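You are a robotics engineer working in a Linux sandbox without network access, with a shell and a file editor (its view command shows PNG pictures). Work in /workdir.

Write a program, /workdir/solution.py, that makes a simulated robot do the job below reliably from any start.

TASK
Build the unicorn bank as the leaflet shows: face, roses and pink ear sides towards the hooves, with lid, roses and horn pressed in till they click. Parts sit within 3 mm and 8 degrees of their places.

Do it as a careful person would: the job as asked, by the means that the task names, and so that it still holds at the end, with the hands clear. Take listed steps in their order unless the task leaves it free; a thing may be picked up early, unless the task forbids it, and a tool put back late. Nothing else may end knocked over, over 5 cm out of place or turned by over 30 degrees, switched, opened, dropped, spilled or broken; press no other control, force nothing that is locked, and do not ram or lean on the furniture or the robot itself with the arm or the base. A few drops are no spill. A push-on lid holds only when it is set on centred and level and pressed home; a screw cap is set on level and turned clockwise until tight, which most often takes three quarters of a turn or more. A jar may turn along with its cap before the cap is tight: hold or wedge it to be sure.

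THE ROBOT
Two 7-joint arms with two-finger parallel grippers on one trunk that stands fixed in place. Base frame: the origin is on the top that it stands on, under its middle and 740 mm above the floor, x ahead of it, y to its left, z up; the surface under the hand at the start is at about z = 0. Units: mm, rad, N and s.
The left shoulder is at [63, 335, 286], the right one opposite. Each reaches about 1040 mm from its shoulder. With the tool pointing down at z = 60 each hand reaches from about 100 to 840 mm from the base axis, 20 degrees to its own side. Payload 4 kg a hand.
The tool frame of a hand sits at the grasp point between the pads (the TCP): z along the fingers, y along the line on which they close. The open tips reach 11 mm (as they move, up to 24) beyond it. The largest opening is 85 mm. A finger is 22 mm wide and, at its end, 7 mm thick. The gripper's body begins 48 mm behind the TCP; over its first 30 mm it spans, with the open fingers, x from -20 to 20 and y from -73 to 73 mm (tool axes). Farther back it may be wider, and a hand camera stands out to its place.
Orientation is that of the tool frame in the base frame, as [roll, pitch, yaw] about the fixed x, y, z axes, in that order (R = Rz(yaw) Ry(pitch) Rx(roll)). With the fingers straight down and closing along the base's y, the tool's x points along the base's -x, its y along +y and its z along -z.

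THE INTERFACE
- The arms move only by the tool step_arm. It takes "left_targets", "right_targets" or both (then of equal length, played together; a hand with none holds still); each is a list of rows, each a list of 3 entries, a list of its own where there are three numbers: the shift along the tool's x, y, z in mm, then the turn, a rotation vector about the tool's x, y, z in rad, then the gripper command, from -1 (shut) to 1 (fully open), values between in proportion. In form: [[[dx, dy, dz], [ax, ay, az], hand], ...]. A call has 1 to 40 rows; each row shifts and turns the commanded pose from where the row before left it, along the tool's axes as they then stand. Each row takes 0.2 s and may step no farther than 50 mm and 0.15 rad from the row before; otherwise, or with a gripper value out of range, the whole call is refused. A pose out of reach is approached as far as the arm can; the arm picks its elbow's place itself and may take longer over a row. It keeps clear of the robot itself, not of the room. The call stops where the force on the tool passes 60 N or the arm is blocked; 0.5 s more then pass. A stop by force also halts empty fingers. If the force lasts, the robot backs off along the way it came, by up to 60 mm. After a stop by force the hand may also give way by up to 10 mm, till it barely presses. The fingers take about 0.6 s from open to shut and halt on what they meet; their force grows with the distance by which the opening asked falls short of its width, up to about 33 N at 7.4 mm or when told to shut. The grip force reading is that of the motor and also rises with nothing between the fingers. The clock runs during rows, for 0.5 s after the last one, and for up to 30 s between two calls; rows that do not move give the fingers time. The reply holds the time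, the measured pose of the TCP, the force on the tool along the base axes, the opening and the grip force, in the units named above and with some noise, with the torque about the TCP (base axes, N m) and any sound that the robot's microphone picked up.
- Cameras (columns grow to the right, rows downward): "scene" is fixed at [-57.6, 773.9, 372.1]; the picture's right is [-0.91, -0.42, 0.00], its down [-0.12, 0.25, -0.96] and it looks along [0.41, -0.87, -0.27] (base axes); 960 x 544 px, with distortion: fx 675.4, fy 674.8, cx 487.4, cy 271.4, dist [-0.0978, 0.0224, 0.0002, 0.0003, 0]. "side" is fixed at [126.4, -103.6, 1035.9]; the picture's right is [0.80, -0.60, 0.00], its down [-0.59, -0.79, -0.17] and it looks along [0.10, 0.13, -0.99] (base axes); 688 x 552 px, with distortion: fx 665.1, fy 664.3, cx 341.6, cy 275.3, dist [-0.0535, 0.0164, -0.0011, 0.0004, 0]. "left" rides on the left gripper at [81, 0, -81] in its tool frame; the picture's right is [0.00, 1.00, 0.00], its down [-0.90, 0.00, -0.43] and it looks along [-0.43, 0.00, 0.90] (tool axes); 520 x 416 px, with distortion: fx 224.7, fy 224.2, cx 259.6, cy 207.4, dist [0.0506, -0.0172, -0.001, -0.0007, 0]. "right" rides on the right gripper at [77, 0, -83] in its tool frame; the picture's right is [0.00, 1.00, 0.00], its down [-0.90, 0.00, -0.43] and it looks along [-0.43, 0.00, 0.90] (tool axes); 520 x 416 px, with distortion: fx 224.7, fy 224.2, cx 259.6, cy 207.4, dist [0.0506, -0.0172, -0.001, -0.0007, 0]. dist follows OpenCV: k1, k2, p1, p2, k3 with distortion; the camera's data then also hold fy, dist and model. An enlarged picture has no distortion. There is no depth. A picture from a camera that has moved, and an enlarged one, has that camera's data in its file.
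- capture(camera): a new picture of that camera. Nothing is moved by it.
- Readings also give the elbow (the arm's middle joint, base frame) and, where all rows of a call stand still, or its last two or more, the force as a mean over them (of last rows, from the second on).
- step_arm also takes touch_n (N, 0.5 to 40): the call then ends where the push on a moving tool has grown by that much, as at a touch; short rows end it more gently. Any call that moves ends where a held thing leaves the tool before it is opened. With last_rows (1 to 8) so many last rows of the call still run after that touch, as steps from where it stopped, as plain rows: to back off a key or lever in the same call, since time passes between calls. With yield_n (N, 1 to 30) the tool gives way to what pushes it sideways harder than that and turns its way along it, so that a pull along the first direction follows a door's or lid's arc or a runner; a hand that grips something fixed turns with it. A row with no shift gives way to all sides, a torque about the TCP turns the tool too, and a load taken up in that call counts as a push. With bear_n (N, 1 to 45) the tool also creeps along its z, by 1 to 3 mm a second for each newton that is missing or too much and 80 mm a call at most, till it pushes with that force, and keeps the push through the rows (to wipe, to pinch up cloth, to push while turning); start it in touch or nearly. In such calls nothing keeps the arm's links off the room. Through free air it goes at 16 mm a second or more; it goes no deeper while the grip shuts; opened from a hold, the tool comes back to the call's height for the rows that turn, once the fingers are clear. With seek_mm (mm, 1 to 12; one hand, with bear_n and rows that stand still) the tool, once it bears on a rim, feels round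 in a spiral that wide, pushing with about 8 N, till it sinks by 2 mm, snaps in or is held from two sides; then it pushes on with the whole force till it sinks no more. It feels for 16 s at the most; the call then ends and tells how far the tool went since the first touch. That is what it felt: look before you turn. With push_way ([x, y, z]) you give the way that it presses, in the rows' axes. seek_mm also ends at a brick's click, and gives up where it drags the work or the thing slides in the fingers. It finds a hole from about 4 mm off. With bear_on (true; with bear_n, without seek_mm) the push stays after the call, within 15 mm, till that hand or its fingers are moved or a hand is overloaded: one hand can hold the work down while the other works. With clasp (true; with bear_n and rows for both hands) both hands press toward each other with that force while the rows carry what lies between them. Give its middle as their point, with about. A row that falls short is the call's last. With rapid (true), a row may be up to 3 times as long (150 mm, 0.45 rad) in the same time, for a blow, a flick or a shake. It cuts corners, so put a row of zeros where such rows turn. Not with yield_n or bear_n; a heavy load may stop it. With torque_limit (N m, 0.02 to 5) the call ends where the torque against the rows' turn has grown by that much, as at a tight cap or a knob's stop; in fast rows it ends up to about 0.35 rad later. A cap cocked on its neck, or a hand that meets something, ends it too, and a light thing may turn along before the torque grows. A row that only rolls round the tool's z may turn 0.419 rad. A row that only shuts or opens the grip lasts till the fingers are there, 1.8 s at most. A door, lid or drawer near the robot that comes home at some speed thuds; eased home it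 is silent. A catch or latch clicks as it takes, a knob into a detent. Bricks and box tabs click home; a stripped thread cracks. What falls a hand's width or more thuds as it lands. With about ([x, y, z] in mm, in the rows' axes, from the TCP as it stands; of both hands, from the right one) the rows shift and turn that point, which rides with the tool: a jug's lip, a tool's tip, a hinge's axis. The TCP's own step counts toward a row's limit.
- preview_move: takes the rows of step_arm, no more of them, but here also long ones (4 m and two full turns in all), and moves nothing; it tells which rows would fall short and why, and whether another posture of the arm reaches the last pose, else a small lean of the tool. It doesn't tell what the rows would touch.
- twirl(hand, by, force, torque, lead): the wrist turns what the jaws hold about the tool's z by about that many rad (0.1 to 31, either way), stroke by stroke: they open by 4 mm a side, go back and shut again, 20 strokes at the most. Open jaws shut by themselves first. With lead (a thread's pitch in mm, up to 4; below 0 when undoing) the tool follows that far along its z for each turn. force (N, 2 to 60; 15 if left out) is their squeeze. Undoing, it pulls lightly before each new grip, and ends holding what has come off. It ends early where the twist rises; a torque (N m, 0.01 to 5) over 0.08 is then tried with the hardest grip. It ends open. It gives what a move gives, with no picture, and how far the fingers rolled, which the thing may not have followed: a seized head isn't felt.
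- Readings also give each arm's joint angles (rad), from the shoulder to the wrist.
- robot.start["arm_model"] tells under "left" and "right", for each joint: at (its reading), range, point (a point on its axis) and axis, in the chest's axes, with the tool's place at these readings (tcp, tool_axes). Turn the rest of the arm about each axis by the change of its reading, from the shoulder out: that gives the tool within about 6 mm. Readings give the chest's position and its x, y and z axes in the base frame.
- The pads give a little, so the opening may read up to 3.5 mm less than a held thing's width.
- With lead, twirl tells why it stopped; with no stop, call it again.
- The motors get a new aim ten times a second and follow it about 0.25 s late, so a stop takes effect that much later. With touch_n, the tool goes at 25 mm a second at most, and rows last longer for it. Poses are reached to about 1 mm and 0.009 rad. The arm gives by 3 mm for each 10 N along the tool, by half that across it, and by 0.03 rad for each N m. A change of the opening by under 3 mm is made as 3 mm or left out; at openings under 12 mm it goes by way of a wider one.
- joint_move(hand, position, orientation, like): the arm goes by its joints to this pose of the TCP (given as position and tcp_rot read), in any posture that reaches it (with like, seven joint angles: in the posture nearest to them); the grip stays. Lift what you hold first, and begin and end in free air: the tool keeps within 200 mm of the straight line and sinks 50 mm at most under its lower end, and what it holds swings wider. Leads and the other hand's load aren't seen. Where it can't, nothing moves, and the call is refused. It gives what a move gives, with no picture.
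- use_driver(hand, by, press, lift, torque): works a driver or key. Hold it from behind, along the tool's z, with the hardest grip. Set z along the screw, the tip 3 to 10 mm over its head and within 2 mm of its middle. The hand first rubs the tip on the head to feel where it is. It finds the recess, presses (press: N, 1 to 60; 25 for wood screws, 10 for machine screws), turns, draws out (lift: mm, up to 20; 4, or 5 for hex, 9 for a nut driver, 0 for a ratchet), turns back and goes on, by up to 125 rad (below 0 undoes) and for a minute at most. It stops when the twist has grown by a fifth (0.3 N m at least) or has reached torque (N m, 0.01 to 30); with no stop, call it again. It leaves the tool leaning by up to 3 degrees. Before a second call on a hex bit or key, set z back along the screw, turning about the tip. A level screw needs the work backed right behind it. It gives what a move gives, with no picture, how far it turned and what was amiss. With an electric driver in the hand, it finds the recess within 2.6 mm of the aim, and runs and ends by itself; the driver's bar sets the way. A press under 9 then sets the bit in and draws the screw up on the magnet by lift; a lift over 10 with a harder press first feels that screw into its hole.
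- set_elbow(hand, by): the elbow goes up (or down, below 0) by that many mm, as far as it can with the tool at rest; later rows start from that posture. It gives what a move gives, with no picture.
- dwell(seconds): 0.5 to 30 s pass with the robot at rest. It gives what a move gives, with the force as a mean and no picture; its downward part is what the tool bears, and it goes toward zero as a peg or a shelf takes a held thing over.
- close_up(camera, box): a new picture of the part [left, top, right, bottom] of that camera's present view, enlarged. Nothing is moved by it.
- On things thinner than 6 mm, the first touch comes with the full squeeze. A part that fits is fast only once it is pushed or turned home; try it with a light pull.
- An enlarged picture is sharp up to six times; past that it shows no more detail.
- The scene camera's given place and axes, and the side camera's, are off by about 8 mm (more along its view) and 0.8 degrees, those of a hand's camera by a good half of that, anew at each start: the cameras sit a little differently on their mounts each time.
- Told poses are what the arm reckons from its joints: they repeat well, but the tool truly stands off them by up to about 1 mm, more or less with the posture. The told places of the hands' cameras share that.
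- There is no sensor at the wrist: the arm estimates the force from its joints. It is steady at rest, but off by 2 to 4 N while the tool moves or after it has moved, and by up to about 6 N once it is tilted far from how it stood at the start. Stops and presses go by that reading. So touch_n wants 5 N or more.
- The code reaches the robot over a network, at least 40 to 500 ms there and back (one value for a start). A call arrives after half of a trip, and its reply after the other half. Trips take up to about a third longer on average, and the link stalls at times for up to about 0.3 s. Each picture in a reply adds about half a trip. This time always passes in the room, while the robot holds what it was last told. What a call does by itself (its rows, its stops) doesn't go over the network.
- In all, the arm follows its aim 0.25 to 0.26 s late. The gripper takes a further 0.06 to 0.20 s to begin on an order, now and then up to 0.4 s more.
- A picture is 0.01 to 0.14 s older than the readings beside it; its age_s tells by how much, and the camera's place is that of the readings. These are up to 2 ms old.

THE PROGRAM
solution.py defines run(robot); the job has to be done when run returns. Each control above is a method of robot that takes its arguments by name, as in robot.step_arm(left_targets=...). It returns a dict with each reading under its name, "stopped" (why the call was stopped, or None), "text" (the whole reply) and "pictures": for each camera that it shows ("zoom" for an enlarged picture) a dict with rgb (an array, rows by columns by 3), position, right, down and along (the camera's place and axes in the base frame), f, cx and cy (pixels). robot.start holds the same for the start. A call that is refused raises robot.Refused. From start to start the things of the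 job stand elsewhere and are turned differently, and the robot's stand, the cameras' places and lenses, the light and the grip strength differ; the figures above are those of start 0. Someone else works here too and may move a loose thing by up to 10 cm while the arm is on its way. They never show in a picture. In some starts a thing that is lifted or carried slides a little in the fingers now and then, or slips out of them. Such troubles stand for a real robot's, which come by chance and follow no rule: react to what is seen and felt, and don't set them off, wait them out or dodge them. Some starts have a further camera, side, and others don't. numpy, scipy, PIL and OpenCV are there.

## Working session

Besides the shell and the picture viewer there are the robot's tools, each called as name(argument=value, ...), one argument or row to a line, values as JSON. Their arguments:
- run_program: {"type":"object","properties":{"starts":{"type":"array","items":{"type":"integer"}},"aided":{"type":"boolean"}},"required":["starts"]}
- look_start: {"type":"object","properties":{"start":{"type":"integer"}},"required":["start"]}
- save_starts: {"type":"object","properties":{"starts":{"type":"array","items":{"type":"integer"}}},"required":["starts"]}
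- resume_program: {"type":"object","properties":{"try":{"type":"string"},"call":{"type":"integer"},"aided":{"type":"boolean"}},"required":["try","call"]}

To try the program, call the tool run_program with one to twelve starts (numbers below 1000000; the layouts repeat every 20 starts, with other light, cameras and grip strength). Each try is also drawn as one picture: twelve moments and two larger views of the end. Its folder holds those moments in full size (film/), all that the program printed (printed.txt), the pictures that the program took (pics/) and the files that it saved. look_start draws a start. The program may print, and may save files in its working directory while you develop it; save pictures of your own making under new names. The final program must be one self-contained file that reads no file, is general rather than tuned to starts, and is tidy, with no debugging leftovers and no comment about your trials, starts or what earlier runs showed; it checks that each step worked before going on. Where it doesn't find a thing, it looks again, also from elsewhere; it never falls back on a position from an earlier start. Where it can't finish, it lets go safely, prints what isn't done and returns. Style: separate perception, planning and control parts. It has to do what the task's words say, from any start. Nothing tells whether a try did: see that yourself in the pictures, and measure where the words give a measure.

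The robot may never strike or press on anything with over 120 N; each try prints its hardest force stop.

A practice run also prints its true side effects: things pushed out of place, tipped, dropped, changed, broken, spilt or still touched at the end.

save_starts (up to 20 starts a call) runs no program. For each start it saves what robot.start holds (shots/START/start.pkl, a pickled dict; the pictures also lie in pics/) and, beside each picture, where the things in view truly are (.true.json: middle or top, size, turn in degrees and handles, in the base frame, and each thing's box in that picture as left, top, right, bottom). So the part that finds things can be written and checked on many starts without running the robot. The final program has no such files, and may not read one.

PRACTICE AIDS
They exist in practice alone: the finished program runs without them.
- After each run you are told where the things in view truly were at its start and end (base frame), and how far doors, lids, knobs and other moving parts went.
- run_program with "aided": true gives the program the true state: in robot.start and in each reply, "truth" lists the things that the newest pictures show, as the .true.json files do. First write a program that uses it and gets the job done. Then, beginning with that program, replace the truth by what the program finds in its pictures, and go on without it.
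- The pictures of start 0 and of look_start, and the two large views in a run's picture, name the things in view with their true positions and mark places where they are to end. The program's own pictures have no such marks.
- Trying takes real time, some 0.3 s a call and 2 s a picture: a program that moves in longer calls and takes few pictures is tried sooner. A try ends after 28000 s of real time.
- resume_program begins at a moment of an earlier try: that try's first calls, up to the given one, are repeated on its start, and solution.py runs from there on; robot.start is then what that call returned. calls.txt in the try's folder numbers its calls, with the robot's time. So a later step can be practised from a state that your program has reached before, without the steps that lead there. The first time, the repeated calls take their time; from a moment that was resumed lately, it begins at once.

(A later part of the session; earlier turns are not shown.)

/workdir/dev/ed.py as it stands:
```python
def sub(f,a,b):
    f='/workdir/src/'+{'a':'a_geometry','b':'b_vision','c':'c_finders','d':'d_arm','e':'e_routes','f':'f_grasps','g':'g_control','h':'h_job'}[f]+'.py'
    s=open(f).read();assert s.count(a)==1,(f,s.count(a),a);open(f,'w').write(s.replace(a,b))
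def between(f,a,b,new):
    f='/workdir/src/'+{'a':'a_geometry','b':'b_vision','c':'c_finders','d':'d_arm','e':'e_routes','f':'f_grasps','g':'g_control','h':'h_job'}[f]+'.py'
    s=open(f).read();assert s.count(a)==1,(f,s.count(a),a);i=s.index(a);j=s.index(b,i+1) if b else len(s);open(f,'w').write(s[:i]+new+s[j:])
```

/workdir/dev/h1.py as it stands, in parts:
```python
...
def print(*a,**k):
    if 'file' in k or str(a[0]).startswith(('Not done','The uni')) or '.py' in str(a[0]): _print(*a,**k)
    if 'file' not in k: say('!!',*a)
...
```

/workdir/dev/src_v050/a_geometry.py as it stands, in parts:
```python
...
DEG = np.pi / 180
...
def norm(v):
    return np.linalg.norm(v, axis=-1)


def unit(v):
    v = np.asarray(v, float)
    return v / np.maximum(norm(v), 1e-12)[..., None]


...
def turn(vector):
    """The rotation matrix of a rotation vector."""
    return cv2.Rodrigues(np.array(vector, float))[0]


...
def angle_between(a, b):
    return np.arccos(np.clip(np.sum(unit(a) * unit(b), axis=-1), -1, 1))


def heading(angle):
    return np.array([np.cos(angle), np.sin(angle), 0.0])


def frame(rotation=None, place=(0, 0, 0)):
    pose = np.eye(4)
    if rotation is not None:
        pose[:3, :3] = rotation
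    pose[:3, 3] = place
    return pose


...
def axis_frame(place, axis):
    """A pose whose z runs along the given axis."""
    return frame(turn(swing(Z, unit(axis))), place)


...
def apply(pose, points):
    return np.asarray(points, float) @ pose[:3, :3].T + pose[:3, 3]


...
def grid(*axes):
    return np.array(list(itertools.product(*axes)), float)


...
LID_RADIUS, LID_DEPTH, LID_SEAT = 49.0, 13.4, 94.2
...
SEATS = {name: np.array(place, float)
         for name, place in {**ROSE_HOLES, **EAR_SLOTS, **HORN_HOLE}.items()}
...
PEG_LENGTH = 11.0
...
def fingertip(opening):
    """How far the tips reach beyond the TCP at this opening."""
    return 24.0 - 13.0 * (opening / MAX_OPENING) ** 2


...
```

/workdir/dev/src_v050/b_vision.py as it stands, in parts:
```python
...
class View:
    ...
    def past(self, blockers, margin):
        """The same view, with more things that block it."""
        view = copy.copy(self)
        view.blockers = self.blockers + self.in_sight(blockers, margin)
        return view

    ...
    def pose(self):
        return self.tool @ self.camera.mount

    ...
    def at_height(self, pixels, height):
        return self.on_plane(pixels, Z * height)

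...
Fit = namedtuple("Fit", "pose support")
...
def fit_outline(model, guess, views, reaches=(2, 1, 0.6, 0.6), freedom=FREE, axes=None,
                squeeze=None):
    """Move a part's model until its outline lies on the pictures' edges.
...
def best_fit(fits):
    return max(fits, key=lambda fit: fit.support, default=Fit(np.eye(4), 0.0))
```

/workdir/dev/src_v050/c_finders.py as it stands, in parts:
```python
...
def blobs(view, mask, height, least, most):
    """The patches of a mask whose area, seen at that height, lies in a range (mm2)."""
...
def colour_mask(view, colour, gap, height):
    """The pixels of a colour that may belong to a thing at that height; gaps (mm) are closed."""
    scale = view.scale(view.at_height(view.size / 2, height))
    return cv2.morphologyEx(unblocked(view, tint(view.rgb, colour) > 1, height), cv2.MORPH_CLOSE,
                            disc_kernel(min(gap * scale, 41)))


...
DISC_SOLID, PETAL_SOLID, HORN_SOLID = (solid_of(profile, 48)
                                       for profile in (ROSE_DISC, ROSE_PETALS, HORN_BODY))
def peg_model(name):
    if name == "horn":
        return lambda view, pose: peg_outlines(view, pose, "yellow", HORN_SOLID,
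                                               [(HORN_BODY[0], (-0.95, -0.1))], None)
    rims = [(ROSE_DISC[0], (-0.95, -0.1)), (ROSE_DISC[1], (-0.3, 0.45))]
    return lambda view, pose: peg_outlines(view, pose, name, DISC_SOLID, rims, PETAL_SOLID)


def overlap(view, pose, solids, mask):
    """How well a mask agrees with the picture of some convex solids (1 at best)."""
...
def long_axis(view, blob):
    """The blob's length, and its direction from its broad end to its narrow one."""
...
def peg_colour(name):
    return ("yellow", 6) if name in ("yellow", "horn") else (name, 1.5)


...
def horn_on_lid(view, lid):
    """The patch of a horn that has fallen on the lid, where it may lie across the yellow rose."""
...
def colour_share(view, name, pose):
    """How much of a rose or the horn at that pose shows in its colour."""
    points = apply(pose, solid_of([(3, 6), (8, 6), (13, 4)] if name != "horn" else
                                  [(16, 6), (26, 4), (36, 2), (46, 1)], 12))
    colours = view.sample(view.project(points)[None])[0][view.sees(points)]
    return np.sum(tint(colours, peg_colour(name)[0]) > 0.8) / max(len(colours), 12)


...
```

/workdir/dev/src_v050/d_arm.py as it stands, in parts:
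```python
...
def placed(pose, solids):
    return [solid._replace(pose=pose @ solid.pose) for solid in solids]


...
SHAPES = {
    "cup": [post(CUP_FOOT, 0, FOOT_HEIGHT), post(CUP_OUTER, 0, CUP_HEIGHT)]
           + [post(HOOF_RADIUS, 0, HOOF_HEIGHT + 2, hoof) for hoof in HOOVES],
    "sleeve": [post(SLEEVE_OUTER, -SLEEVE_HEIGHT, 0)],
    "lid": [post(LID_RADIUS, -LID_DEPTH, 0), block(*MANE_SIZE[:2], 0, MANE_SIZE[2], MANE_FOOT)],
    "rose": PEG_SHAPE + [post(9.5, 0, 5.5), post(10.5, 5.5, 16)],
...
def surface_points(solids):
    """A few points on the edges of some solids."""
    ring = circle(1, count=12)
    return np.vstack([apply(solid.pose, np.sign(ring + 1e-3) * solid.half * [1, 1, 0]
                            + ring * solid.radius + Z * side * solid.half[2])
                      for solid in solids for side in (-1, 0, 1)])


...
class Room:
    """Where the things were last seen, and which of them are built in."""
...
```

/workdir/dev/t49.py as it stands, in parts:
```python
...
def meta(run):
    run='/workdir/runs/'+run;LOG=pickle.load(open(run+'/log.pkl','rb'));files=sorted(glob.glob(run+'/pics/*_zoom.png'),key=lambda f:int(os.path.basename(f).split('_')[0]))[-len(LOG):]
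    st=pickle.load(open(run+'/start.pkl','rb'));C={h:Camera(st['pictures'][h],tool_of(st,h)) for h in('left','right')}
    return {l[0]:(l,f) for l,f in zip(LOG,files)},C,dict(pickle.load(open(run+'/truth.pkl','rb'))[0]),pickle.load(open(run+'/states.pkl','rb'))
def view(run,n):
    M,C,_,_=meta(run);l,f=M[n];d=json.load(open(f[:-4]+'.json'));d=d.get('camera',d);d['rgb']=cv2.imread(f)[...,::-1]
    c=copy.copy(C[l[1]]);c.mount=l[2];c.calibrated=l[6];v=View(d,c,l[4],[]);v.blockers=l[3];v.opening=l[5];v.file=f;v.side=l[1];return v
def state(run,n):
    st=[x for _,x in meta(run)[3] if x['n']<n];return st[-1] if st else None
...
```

View /workdir/dev/v.png

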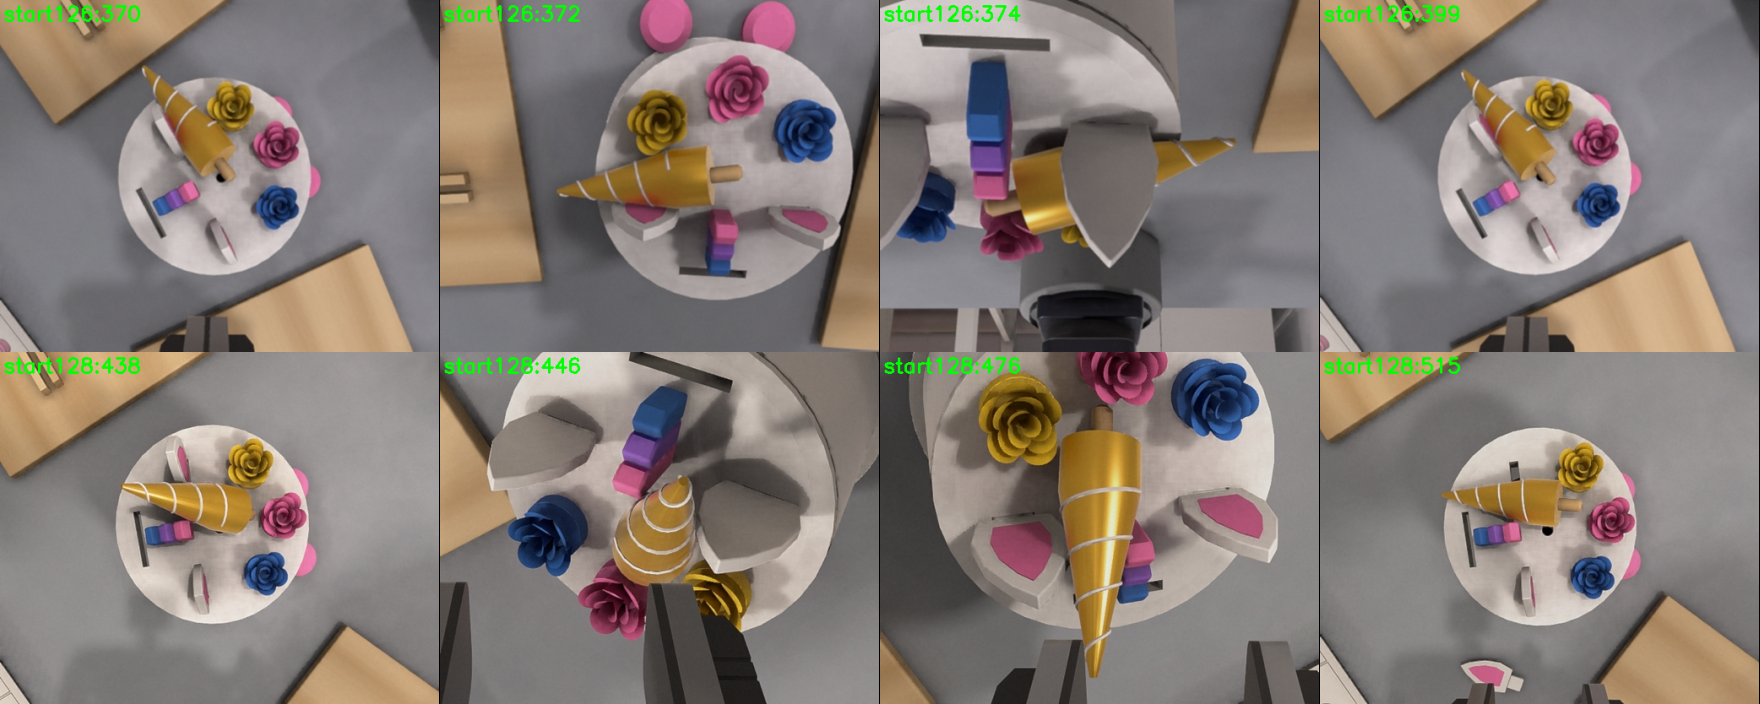

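```bash
cd /workdir/dev && cat > e52.py <<'EOF'
from ed import *
between('c','def horn_on_lid(view, lid):','def colour_share(','''def best_peg_part(view, name, guesses, mask):
    """Fit a rose or the horn from many guesses, so that it best explains a patch of its colour."""
    solids = [HORN_SOLID] if name == "horn" else [DISC_SOLID, PETAL_SOLID]
    model, freedom = peg_model(name), np.array([4, 4, 4, 0.1, 0.1, 0.1])
    fits = [Fit(guess, 0) for guess in guesses]
    for reaches, kept in (((2.5, 1.8, 1.2), 6), ((2, 1.2, 0.8, 0.6), 1)):
        fits = [fit_outline(model, fit.pose, [view], reaches, freedom) for fit in fits]
        fits.sort(key=lambda fit: -fit.support * overlap(view, fit.pose, solids, mask) ** 2)
        fits = fits[:kept]
    return best_fit(fits)


def fit_peg_part(view, name, blob):
    """The pose of a rose, or of the horn as it lies, that shows as this patch."""
    if name == "horn":
        way, middle = long_axis(view, blob)[1], 21.0
        axes = [turn(Z * yaw) @ way + Z * rise for yaw in (-0.1, 0, 0.1) for rise in (-0.2, 0.15)]
    else:
        middle = 7.5
        axes = [heading(yaw * DEG) + Z * rise for rise, step in ((0.05, 15), (1, 30))
                for yaw in range(0, 360, step)] + [Z, -Z]
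    guesses = [axis_frame(blob.place - middle * unit(axis), axis) for axis in axes]
    return best_peg_part(view, name, guesses, blob.mask)


def find_horn_on_lid(view, lid):
    """Look for a horn that stands, leans or lies among the parts on the lid, but not end on."""
    rose = placed(lid @ frame(place=SEATS["yellow"]), SHAPES["rose"])
    mask = colour_mask(view.past(map(boxes_of, rose), 1), *peg_colour("horn"), LID_SEAT + 4)
    pieces = [blob.mask for blob in blobs(view, mask, LID_SEAT + 20, 25, 1600)
              if norm((blob.place - lid[:3, 3])[:2]) < LID_RADIUS + 25]
    whole, guesses = np.zeros_like(mask), []
    if pieces:
        cv2.fillConvexPoly(whole, cv2.convexHull(cv2.findNonZero(np.uint8(sum(pieces)))), 1)
    for blob in blobs(view, whole, LID_SEAT + 20, 300, 1600):
        ray = unit(view.eye - blob.place)
        across = unit(np.cross(ray, np.cross(long_axis(view, blob)[1], ray)))
        for side, lean in grid((1, -1), np.arange(-45, 61, 15) * DEG):
            axis = side * np.cos(lean) * across + np.sin(lean) * ray
            rise = max(10.5 * norm(axis[:2]), PEG_LENGTH * axis[2] + 2) + 21 * axis[2]
            if axis[2] > -0.35:
                middle = view.at_height(blob.pixel, LID_SEAT + max(rise, 7))
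                guesses.append(axis_frame(middle - 21 * axis, axis))
    fit = best_peg_part(view, "horn", guesses, whole > 0)
    sideways = angle_between(fit.pose[:3, 2], view.eye - fit.pose[:3, 3]) > 25 * DEG
    return Fit(fit.pose, fit.support * sideways)


''')
EOF
python3 e52.py && cat > t93.py <<'EOF'
from t49 import *
ims=[]
for r,ns in {'051_start125':(449,454,500,704),'051_start121':(425,469,660),'051_start126':(370,372,399,401,486),'051_start128':(438,440,515)}.items():
  for n in ns:
    v=view(r,n);st=state(r,n);T=[t for k in sorted(meta(r)[2]) if k<=n for t in meta(r)[2][k] if 'horn' in t['name']][-1]
    t=time.time();f=find_horn_on_lid(v,st['poses']['lid'])
    print(r[-3:],n,round(f.support,2),f.pose[:3,3].round(),f.pose[:3,2].round(2),'err',(np.array(T['centre'])-apply(f.pose,24.25*Z)).round(1),'view',round(np.degrees(angle_between(v.eye-st['poses']['lid'][:3,3],Z))),f'{time.time()-t:.1f}s')
# the grasp that took the ear along
r='051_start128';st=[x for l,x in meta(r)[3] if l=='set_in'][-1:];S=[x for l,x in meta(r)[3] if l=='set_in' and x['n']==487][0]
h=S['hands'][0];tool=S['poses']['horn']@inverse(h[5]);room=Room();room.poses,room.built=S['poses'],S['built']
for nm in('right ear','left ear'):
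    P=apply(inverse(tool),apply(room.poses[nm],surface_points(SHAPES['ear'])));P=P[(abs(P[:,1])<22)&(abs(P[:,0])<16)&(P[:,2]<fingertip(19)+5)];print(nm,P.round(1),fingertip(30),fingertip(16))
EOF
python3 t93.py
```

```text
125 449 0.48 [262. -60.  91.] [0.45 0.23 0.86] err [ 1.6 -0.8 13. ] view 4 0.5s
125 454 0.24 [259. -61. 107.] [0.53 0.2  0.83] err [ 3.5  0.6 -2.5] view 5 0.4s
125 500 0.0 [0. 0. 0.] [0. 0. 1.] err [273.  -62.   97.8] view 4 0.0s
125 704 0.61 [270. -61.  94.] [ 0.19 -0.12  0.97] err [-1.7  1.5  4.8] view 26 0.3s
121 425 0.0 [0. 0. 0.] [0. 0. 1.] err [318.  -16.  103.8] view 3 0.0s
121 469 0.17 [309. -50. 100.] [0.28 0.86 0.43] err [ 2.5 13.6 17.4] view 23 0.4s
121 660 0.42 [319. -15. 101.] [ 0.02 -0.01  1.  ] err [-1.9 -0.6  3.2] view 26 0.4s
126 370 0.66 [250.  14. 105.] [ 0.14 -0.97 -0.2 ] err [0.3 0.5 0.8] view 3 0.3s
126 372 0.65 [250.  15. 105.] [ 0.14 -0.97 -0.21] err [ 0.2 -0.3  0.6] view 13 0.4s
126 399 0.26 [253.  10.  99.] [ 0.16 -0.46  0.87] err [  0.6  -4.  -18.8] view 4 0.4s
126 401 0.62 [253.  19. 105.] [ 0.15 -0.97 -0.2 ] err [ 0.6 -0.1  0.9] view 17 0.4s
126 486 0.7 [253.  18. 105.] [ 0.15 -0.97 -0.19] err [0.7 0.5 1. ] view 3 0.4s
128 438 0.68 [305. 152. 102.] [ 0.62 -0.46  0.63] err [ 0.   0.  -1.1] view 4 0.3s
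128 440 0.6 [305. 152. 101.] [ 0.63 -0.47  0.62] err [0.1 0.4 0.1] view 2 0.3s
128 515 0.18 [300. 164. 102.] [ 0.9  -0.34 -0.28] err [11.6  0.9  5.9] view 10 0.3s
right ear [[  0.7  -7.4  28.3]
 [  0.7  -7.4  28.3]
 [  0.7  -7.4  28.3]
 [  4.7  -7.6  28.2]
 [  4.7  -7.6  28.2]
 [  0.7  -3.   15.5]
 [  0.7  -3.   15.5]
 [  0.7  -3.   15.5]
 [  4.7  -3.2  15.5]
 [  4.7  -3.2  15.5]
 [  0.5  -6.8  14.2]
 [  0.5  -6.8  14.2]
 [  0.5  -6.8  14.2]
 [  4.5  -7.   14.2]
 [  4.5  -7.   14.2]
 [ -0.4 -20.5   2.1]
 [ -0.4 -20.5   2.1]
 [ -0.4 -20.5   2.1]
 [ -0.4 -20.5   2.1]
 [  0.5  -4.5   7.6]
 [  0.5  -4.5   7.6]
 [  0.5  -4.5   7.6]
 [  4.5  -4.7   7.5]
 [  4.5  -4.7   7.5]
 [  3.6 -20.7   2. ]
 [  3.6 -20.7   2. ]
 [  3.6 -20.7   2. ]
 [ -0.4 -18.3  -4.5]
 [ -0.4 -18.3  -4.5]
 [ -0.4 -18.3  -4.5]
 [ -0.4 -18.3  -4.5]
 [  0.5  -2.2   1. ]
 [  0.5  -2.2   1. ]
 [  0.5  -2.2   1. ]
 [  4.5  -2.4   0.9]
 [  4.5  -2.4   0.9]
 [  3.6 -18.5  -4.6]
 [  3.6 -18.5  -4.6]
 [  3.6 -18.5  -4.6]] 22.380622837370243 23.53937716262976
left ear [] 22.380622837370243 23.53937716262976
```

```bash
cd /workdir && sed -n 150,259p src/a_geometry.py; sed -n '/^def hand_costs/,/^def /p;/^def site_costs/,/^class /p;/^def finger_points/,/^def /p;/^def gaps/,/^def /p' src/d_arm.py; cat dev/rs.sh; cat dev/x_rs.py
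```

```text
    angles = np.linspace(0, 2 * np.pi, count, endpoint=False)
    return np.c_[np.cos(angles), np.sin(angles), np.zeros(count)] * radius + centre


def rectangle(centre, width, depth):
    corners = np.array([[-1, -1, 0], [1, -1, 0], [1, 1, 0], [-1, 1, 0]])
    return corners * [width / 2, depth / 2, 0] + centre


def grid(*axes):
    return np.array(list(itertools.product(*axes)), float)


# ======================================================================================
# Dimensions.  Every part's z points up when it is built in, and its -y to the hooves.
# ======================================================================================

# Cup: origin in the middle of its foot.
CUP_HEIGHT, CUP_OUTER, CUP_FOOT, FOOT_HEIGHT = 90.0, 45.4, 53.9, 4.0
HOOVES, HOOF_RADIUS, HOOF_HEIGHT = np.array([[-25, -57.5, 0], [25, -57.5, 0]]), 12.5, 9.0

# Sleeve: origin in the middle of its upper rim.
SLEEVE_HEIGHT, SLEEVE_OUTER, SLEEVE_INNER = 85.0, 48.9, 46.4
SLEEVE_SEAT = 89.0                      # height of its rim on the cup
CHEEK_ANGLE, CHEEK_DEPTH = 35 * DEG, 57.0

# Lid: origin in the middle of its upper face.
LID_RADIUS, LID_DEPTH, LID_SEAT = 49.0, 13.4, 94.2
HOLE_RADIUS, SLOT_SIZE, COIN_SLOT_SIZE = 2.85, (11.5, 4.5), (28.0, 3.5)
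COIN_SLOT = np.array([0, 36.5, 0])
MANE_FOOT, MANE_SIZE = np.array([0, 21.5, 0]), np.array([8.0, 23.0, 24.6])

# Where the leaflet puts each part on the lid, in the leaflet's order.
ROSE_HOLES = {"blue": (-25.5, -22.5, 0), "pink": (0, -34, 0), "yellow": (25.5, -22.5, 0)}
EAR_SLOTS = {"left ear": (-29.1, 9, 0), "right ear": (29.1, 9, 0)}
HORN_HOLE = {"horn": (0, -4, 0)}
SEATS = {name: np.array(place, float)
         for name, place in {**ROSE_HOLES, **EAR_SLOTS, **HORN_HOLE}.items()}


def kind_of(name):
    return "rose" if name in ROSE_HOLES else "ear" if name in EAR_SLOTS else name


def is_turned(name):
    return kind_of(name) in ("rose", "horn")


# For each kind of part: the height of its middle, and the radius of a ball round it.
EXTENTS = {"cup": (45, 95), "sleeve": (-35, 75), "lid": (0, 62), "rose": (3, 24), "ear": (14, 34),
           "horn": (22, 44)}


def middle_of(name, pose):
    return apply(pose, EXTENTS[kind_of(name)][0] * Z)


# Roses and horn: origin where the peg meets the body.  Profiles are (height, radius).
PEG_LENGTH = 11.0
PEG = [(-11, 1.85), (-10, 2.8), (0, 2.8)]
ROSE_DISC = [(0, 9.5), (5.5, 9.5)]
ROSE_PETALS = [(5.5, 6.8), (13.5, 9.5), (16, 5.0)]
HORN_BODY = [(0, 10.5), (12.5, 10.5), (59.5, 0.8)]

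# Ear: origin where the tab meets the body.  Outlines are (half width, height).
EAR_THICKNESS, EAR_TAB = 4.0, (10.8, 12.0)
EAR_OUTLINE = [(10.1, 0), (12.3, 10.7), (10.15, 22.6), (5.0, 33), (0, 39.5)]
EAR_PINK = [(0.633 * width, 4.7 + 0.73 * height) for width, height in EAR_OUTLINE]

# Parts boards: origin in the middle, on the table.  One of them carries the racks.
BOARD_SIZE, BOARD_TOP, RACK_TOP = 200.0, 9.0, 21.0
RACK_HOLES = np.array([(-60, -50, 0), (-15, -50, 0), (30, -50, 0), (60, 40, 0)]) + Z * RACK_TOP
EAR_STANDS = {"left ear": np.array([-55, 40, 21.0]), "right ear": np.array([0, 40, 21.0])}
RACK_BLOCKS = [((118, 28, 0, RACK_TOP), (-15, -50, 0)), ((28, 28, 0, RACK_TOP), (60, 40, 0)),
               ((30, 17, 0, 18), (0, 40, 0)), ((30, 17, 0, 18), (-55, 40, 0))]

# Leaflet: origin in the middle of its lower edge, y away from the reader.
LEAFLET_WIDTH, LEAFLET_LENGTH, LEAFLET_SLOPE = 420.0, 297.0, 63 * DEG

# Gripper, in its tool frame.
MAX_OPENING, PAD_WIDTH, PAD_LENGTH, PAD_THICKNESS = 85.0, 22.0, 38.0, 7.0


def fingertip(opening):
    """How far the tips reach beyond the TCP at this opening."""
    return 24.0 - 13.0 * (opening / MAX_OPENING) ** 2


def finger_boxes(opening):
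    """The fingers and the palm, as (low corner, high corner) in the tool frame."""
    tip, gap = fingertip(opening), opening / 2
    one_side = [((-11, gap, tip - PAD_LENGTH), (11, gap + PAD_THICKNESS, tip)),
                ((-7.5, gap + 5, tip - PAD_LENGTH), (7.5, gap + 13, tip - 7)),
                ((-15, gap, tip - 60), (15, gap + 30, tip - PAD_LENGTH))]
    boxes = [np.array(box, float) for box in one_side]
    boxes += [np.sort(box * [1, -1, 1], axis=0) for box in boxes]
    return boxes + [np.array([(-19.0, -66, -100), (19, 66, -48)])]


def solid_of(profile, count=36):
    """Points on the rings of a turned profile."""
    return np.vstack([circle(radius, (0, 0, height), count) for height, radius in profile])


def mirrored(outline, y):
    """The closed loop of a symmetric flat outline, in the plane at that y."""
    half = np.array([(width, y, height) for width, height in outline], float)
    return np.vstack([half, half[-2::-1] * [-1, 1, 1]])


def finger_points(opening):
    """Points on both fingers, as spheres without a radius."""
    counts = [(5, 2, 8), (3, 2, 6), (3, 4, 3)] * 2
    return as_spheres(np.vstack([grid(*map(np.linspace, *box, count))
                                 for box, count in zip(finger_boxes(opening), counts)]))


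def as_spheres(points, radius=0.0):
def gaps(spheres, solids, enough=40.0):
    """Each sphere's distance from the nearest solid, up to a distance that is enough."""
    points, radii = spheres[..., :3].reshape(-1, 3).astype(np.float32), spheres[..., 3].ravel()
    least = np.full(len(points), enough, float)
    low, high = points.min(0, initial=np.inf), points.max(0, initial=-np.inf)
    reach = enough + radii.max(initial=0)
    for solid in solids:
        axes, centre = solid.pose[:3, :3], solid.pose[:3, 3]
        span = np.abs(axes) @ (solid.half + [solid.radius, solid.radius, 0])
        if np.max(np.maximum(low - centre, centre - high) - span) > reach:
            continue
        x, y, z = (np.abs((points - np.float32(centre)) @ np.float32(axes))
                   - np.float32(solid.half)).T
        flat = outside(x, y) - solid.radius
        least = np.minimum(least, outside(flat, z) - radii)
    return least.reshape(spheres.shape[:-1])


def outside(a, b):
#!/bin/bash
# rs.sh RUN CALL NAME [attempts] : build a resume harness that persists on one part
cat > /workdir/dev/x_rs.py <<EOT
RESUME=('$1',$2);ATTEMPTS=${4:-4}
def build(self): self.persist('$3')
Builder.build=build
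Builder.finish=lambda s:None
_dt=sliding_tools
def sliding_tools(*a):
    t=time.time();r=_dt(*a);say(' way',r[0],np.isfinite(r[2]).sum(),round(r[2].min(),1),f'{time.time()-t:.1f}s');return r
EOT
cd /workdir; python3 dev/build.py dev/h1.py dev/x_rs.py
RESUME=('043_start73',491);ATTEMPTS=4
def build(self): self.persist('horn')
Builder.build=build
Builder.finish=lambda s:None
_dt=dragging_tools
def dragging_tools(*a):
    t=time.time();r=_dt(*a);say(' way',r[0],np.isfinite(r[2]).sum(),round(r[2].min(),1),f'{time.time()-t:.1f}s');return r
```

```bash
cd /workdir && awk '$1>=472 && $1<=497' runs/051_start128/trace.txt | cut -c1-220; awk '$1>=474 && $1<=497' runs/051_start128/calls.txt | cut -c1-200; sed -n '/^SHAPES/,/^}/p;/^def surface_points/,/^def /p;/^def hand_costs/,/^def site/p;/^def site_costs/,$p' src/d_arm.py src/e_routes.py | head -120; cd dev; python3 pv.py 3 500 051_start128:474,488,498
```

```text
 472  fit horn [304.7 152.6 101.9] yaw 1.8 tilt 51.3 [ 0.62 -0.47  0.63] 0.58 [ 0.2 -0.3 -1.1]
 474  fit horn [304.9 152.3 101.6] yaw 9.6 tilt 52.1 [ 0.63 -0.48  0.61] 0.56 [-0.2  0.2 -0.4]
 474   building_grasps (1, 8.8, 30) 17.0s
 474 pick left horn [2182s]
 475  grasp [ 2.98 -1.25 27.23] point [ 0.71 -0.3  -0.64] cam [-0.59  0.25 -0.77] tilt 19
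 476  confirm [-0.14 -0.13  0.  ]
 485  leave left open 19.2 11.8 tips 115.6 [-1.7  1.1 -1.1]
 487 set_in left horn [2244s]
 488  held horn [  6.28   1.88 -13.84] [-2.  29.   2.3] op 19.2 sh 0.96 0.15
 488 !! horn: the horn does not show in the fingers
 488 lay_down left [2247s]
 494  leave left open 29.6 0.0 tips 10.2 [ 1.7 -2.6  0.9]
 496 advance left horn [2356s]
474 1349.5 s close_up
475 1372.6 s joint_move
476 1373.1 s close_up
477 1375.9 s step_arm
478 1377.5 s step_arm
479 1378.8 s step_arm
480 1380.4 s step_arm
481 1382.6 s step_arm
482 1384.1 s step_arm
483 1386.3 s step_arm
484 1387.6 s step_arm
485 1389.1 s step_arm
486 1391.0 s step_arm
487 1392.8 s step_arm
488 1393.3 s close_up
489 1426.1 s joint_move
490 1437.8 s joint_move
491 1440.2 s step_arm
492 1444.1 s step_arm
493 1445.5 s step_arm
494 1447.0 s step_arm
495 1449.0 s step_arm
496 1450.6 s step_arm
497 1453.5 s joint_move
SHAPES = {
    "cup": [post(CUP_FOOT, 0, FOOT_HEIGHT), post(CUP_OUTER, 0, CUP_HEIGHT)]
           + [post(HOOF_RADIUS, 0, HOOF_HEIGHT + 2, hoof) for hoof in HOOVES],
    "sleeve": [post(SLEEVE_OUTER, -SLEEVE_HEIGHT, 0)],
    "lid": [post(LID_RADIUS, -LID_DEPTH, 0), block(*MANE_SIZE[:2], 0, MANE_SIZE[2], MANE_FOOT)],
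    "rose": PEG_SHAPE + [post(9.5, 0, 5.5), post(10.5, 5.5, 16)],
    "horn": PEG_SHAPE + [post(10.5, 0, 19), post(9.2, 19, 30), post(7, 30, 44), post(4, 44, 60)],
    "ear": [block(EAR_TAB[0], EAR_THICKNESS, -EAR_TAB[1], 0), block(25, EAR_THICKNESS, 0, 27),
            block(17, EAR_THICKNESS, 27, 41)],
    "board": BOARD_SHAPE,
    "rack": BOARD_SHAPE + [block(*size, at) for size, at in RACK_BLOCKS],
    "leaflet": [block(LEAFLET_WIDTH, 130, 0, 100, Y * 130)] + placed(
        frame(turn(X * LEAFLET_SLOPE)),
        [block(LEAFLET_WIDTH + 20, LEAFLET_LENGTH, -40, 4, Y * LEAFLET_LENGTH / 2)]),
}
def surface_points(solids):
    """A few points on the edges of some solids."""
    ring = circle(1, count=12)
    return np.vstack([apply(solid.pose, np.sign(ring + 1e-3) * solid.half * [1, 1, 0]
                            + ring * solid.radius + Z * side * solid.half[2])
                      for solid in solids for side in (-1, 0, 1)])


def carried(tools, spheres):
def hand_costs(tools, opening, solids, lift):
    """The cost of tight places for a hand that comes straight down on each tool pose."""
    costs = np.zeros(len(tools))
    for spheres, heights, weight in ((HAND_BODY, (0, lift / 2, lift), 4.0),
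                                     (finger_points(opening), (0, 5, 12, 24, 45), 2.0)):
        fit = np.isfinite(costs)
        if not fit.any():
            break
        least = np.min([gaps(carried(raised(tools[fit], height), spheres), solids, 10).min(1)
                        for height in heights], axis=0)
        costs[fit] += np.where(least > 0, weight / (np.abs(least) + 0.7), np.inf)
    return costs


def posture_costs(arm, tools, solids, lift):
    """For each tool pose: the postures at that height above it, and what working so costs."""
    costs, ends = np.repeat(0.8 * arm.SWIVELS ** 2, 4), []
    for height in (0, lift):
        poses = raised(tools, height)
        postures, elbows, slack = arm.postures(poses)
        wrists = poses[:, None, :3, 3] - arm.lengths[2] * poses[:, None, :3, 2]
        clear = gaps(limb_spheres(arm, elbows[:, ::4], wrists), solids).min(-1).repeat(4, 1)
        slack = np.minimum(slack, np.minimum(postures[..., 3] - 0.3, np.abs(postures[..., 5])))
        costs = costs + np.where((slack > 0.06) & (clear > 0),
                                 0.1 / (np.abs(slack) + 1e-3) + 6 / (np.abs(clear) + 10), np.inf)
        ends.append(postures)
    return ends[1], np.where(np.abs(ends[1] - ends[0]).max(-1) < 0.9, costs, np.inf)


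def site_costs(arm, tools, opening, solids, lift):
def site_costs(arm, tools, opening, solids, lift):
    """What it costs this arm to work at each tool pose; infinite where it can't."""
    costs = posture_costs(arm, tools, solids, lift)[1].min(1)
    fit = np.isfinite(costs)
    if fit.any():
        costs[fit] += hand_costs(tools[fit], opening, solids + column_of(arm), lift)
    return costs


def stride(a, b):
    """How far apart two postures are; a roll of the wrist counts for little."""
    return norm((a - b) * [1, 1.5, 0.7, 1.5, 0.7, 1, 0.3])


def nearest_path(paths, posture):
    return paths[stride(np.array([path[-1] for path in paths]), posture).argmin()]


class Router:
    """Finds a chain of postures between which an arm can move by its joints."""

    def __init__(self, arm, solids, opening, load):
        self.arm, self.solids = arm, solids
        tips = grid((0,), (-opening / 2 - 5, opening / 2 + 5), (-30, -10, 10))
        self.spheres = np.vstack([HAND_BODY + [0, 0, 0, 8], as_spheres(tips, 30),
                                  as_spheres(np.reshape(load, (-1, 3)), 15)])

    def clearance(self, postures):
        tools, elbows, wrists = self.arm.place(postures)
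        hand = carried(tools, self.spheres)
        upper_arm = line_of(self.arm.shoulder, elbows, np.linspace(0, 1, 7), 55)
        own = norm(hand[:, None, :, :3] - upper_arm[:, :, None, :3]) - hand[:, None, :, 3] - 55
        return np.min([gaps(hand, self.solids + column_of(self.arm)).min(1), own.min((1, 2)),
                       gaps(limb_spheres(self.arm, elbows, wrists), self.solids).min(1)], axis=0)

    def passable(self, a, b):
        """Whether the straight move is clear, or at least no tighter than its ends."""
        postures = np.linspace(a, b, int(np.abs(a - b).max() / 0.05) + 3)
        clear = self.clearance(postures)
        fading = np.minimum(np.linspace(2, 0, len(postures)), 1)
        return np.all(clear > np.minimum(min(clear[0], 0) * fading,
                                         min(clear[-1], 0) * fading[::-1]) - 2)

    def aside_costs(self, start, tools):
        """What it costs to go straight from a posture to each of some tool poses close by."""
        postures, costs = posture_costs(self.arm, tools, self.solids, 0)
        strides = stride(postures, start)
        costs = np.where(strides < 1.0, 0.5 * costs + strides, np.inf)
        clear = self.clearance(postures[np.arange(len(tools)), costs.argmin(1)])
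        return np.where(clear > min(self.clearance(start[None])[0], 0) - 1, costs.min(1), np.inf)

    def detours(self, start, goal):
        """Postures to go by: above and behind the direct way, and in front of the shoulder."""
        direct = np.linspace(start, goal, 4)
        tools = self.arm.place(direct)[0]
        front = self.arm.shoulder * [1, 0.7, 0] + [230, 0, 320]
        stops = [(posture, shifted(tool, shift)) for posture, tool in zip(direct, tools)
                 for shift in ((0, 0, 70), (0, 0, 170), (80, 0, 110), (-70, 0, 10), (-80, 0, 110),
                               (-120, 0, -10), (-150, 0, 60))]
        stops += [(posture, frame(turn(Z * yaw) @ DOWN, front)) for posture in (start, goal)
                  for yaw in np.arange(4) * np.pi / 2]
        postures, _, slack = self.arm.postures(np.array([tool for _, tool in stops]))
        strides = stride(postures, np.array([near for near, _ in stops])[:, None])
        best = np.where(slack > 0.1, strides, np.inf).argmin(1)
        postures = postures[np.arange(len(stops)), best]
        return postures[(self.arm.slack(postures) > 0.1) & (self.clearance(postures) > 0)]
```

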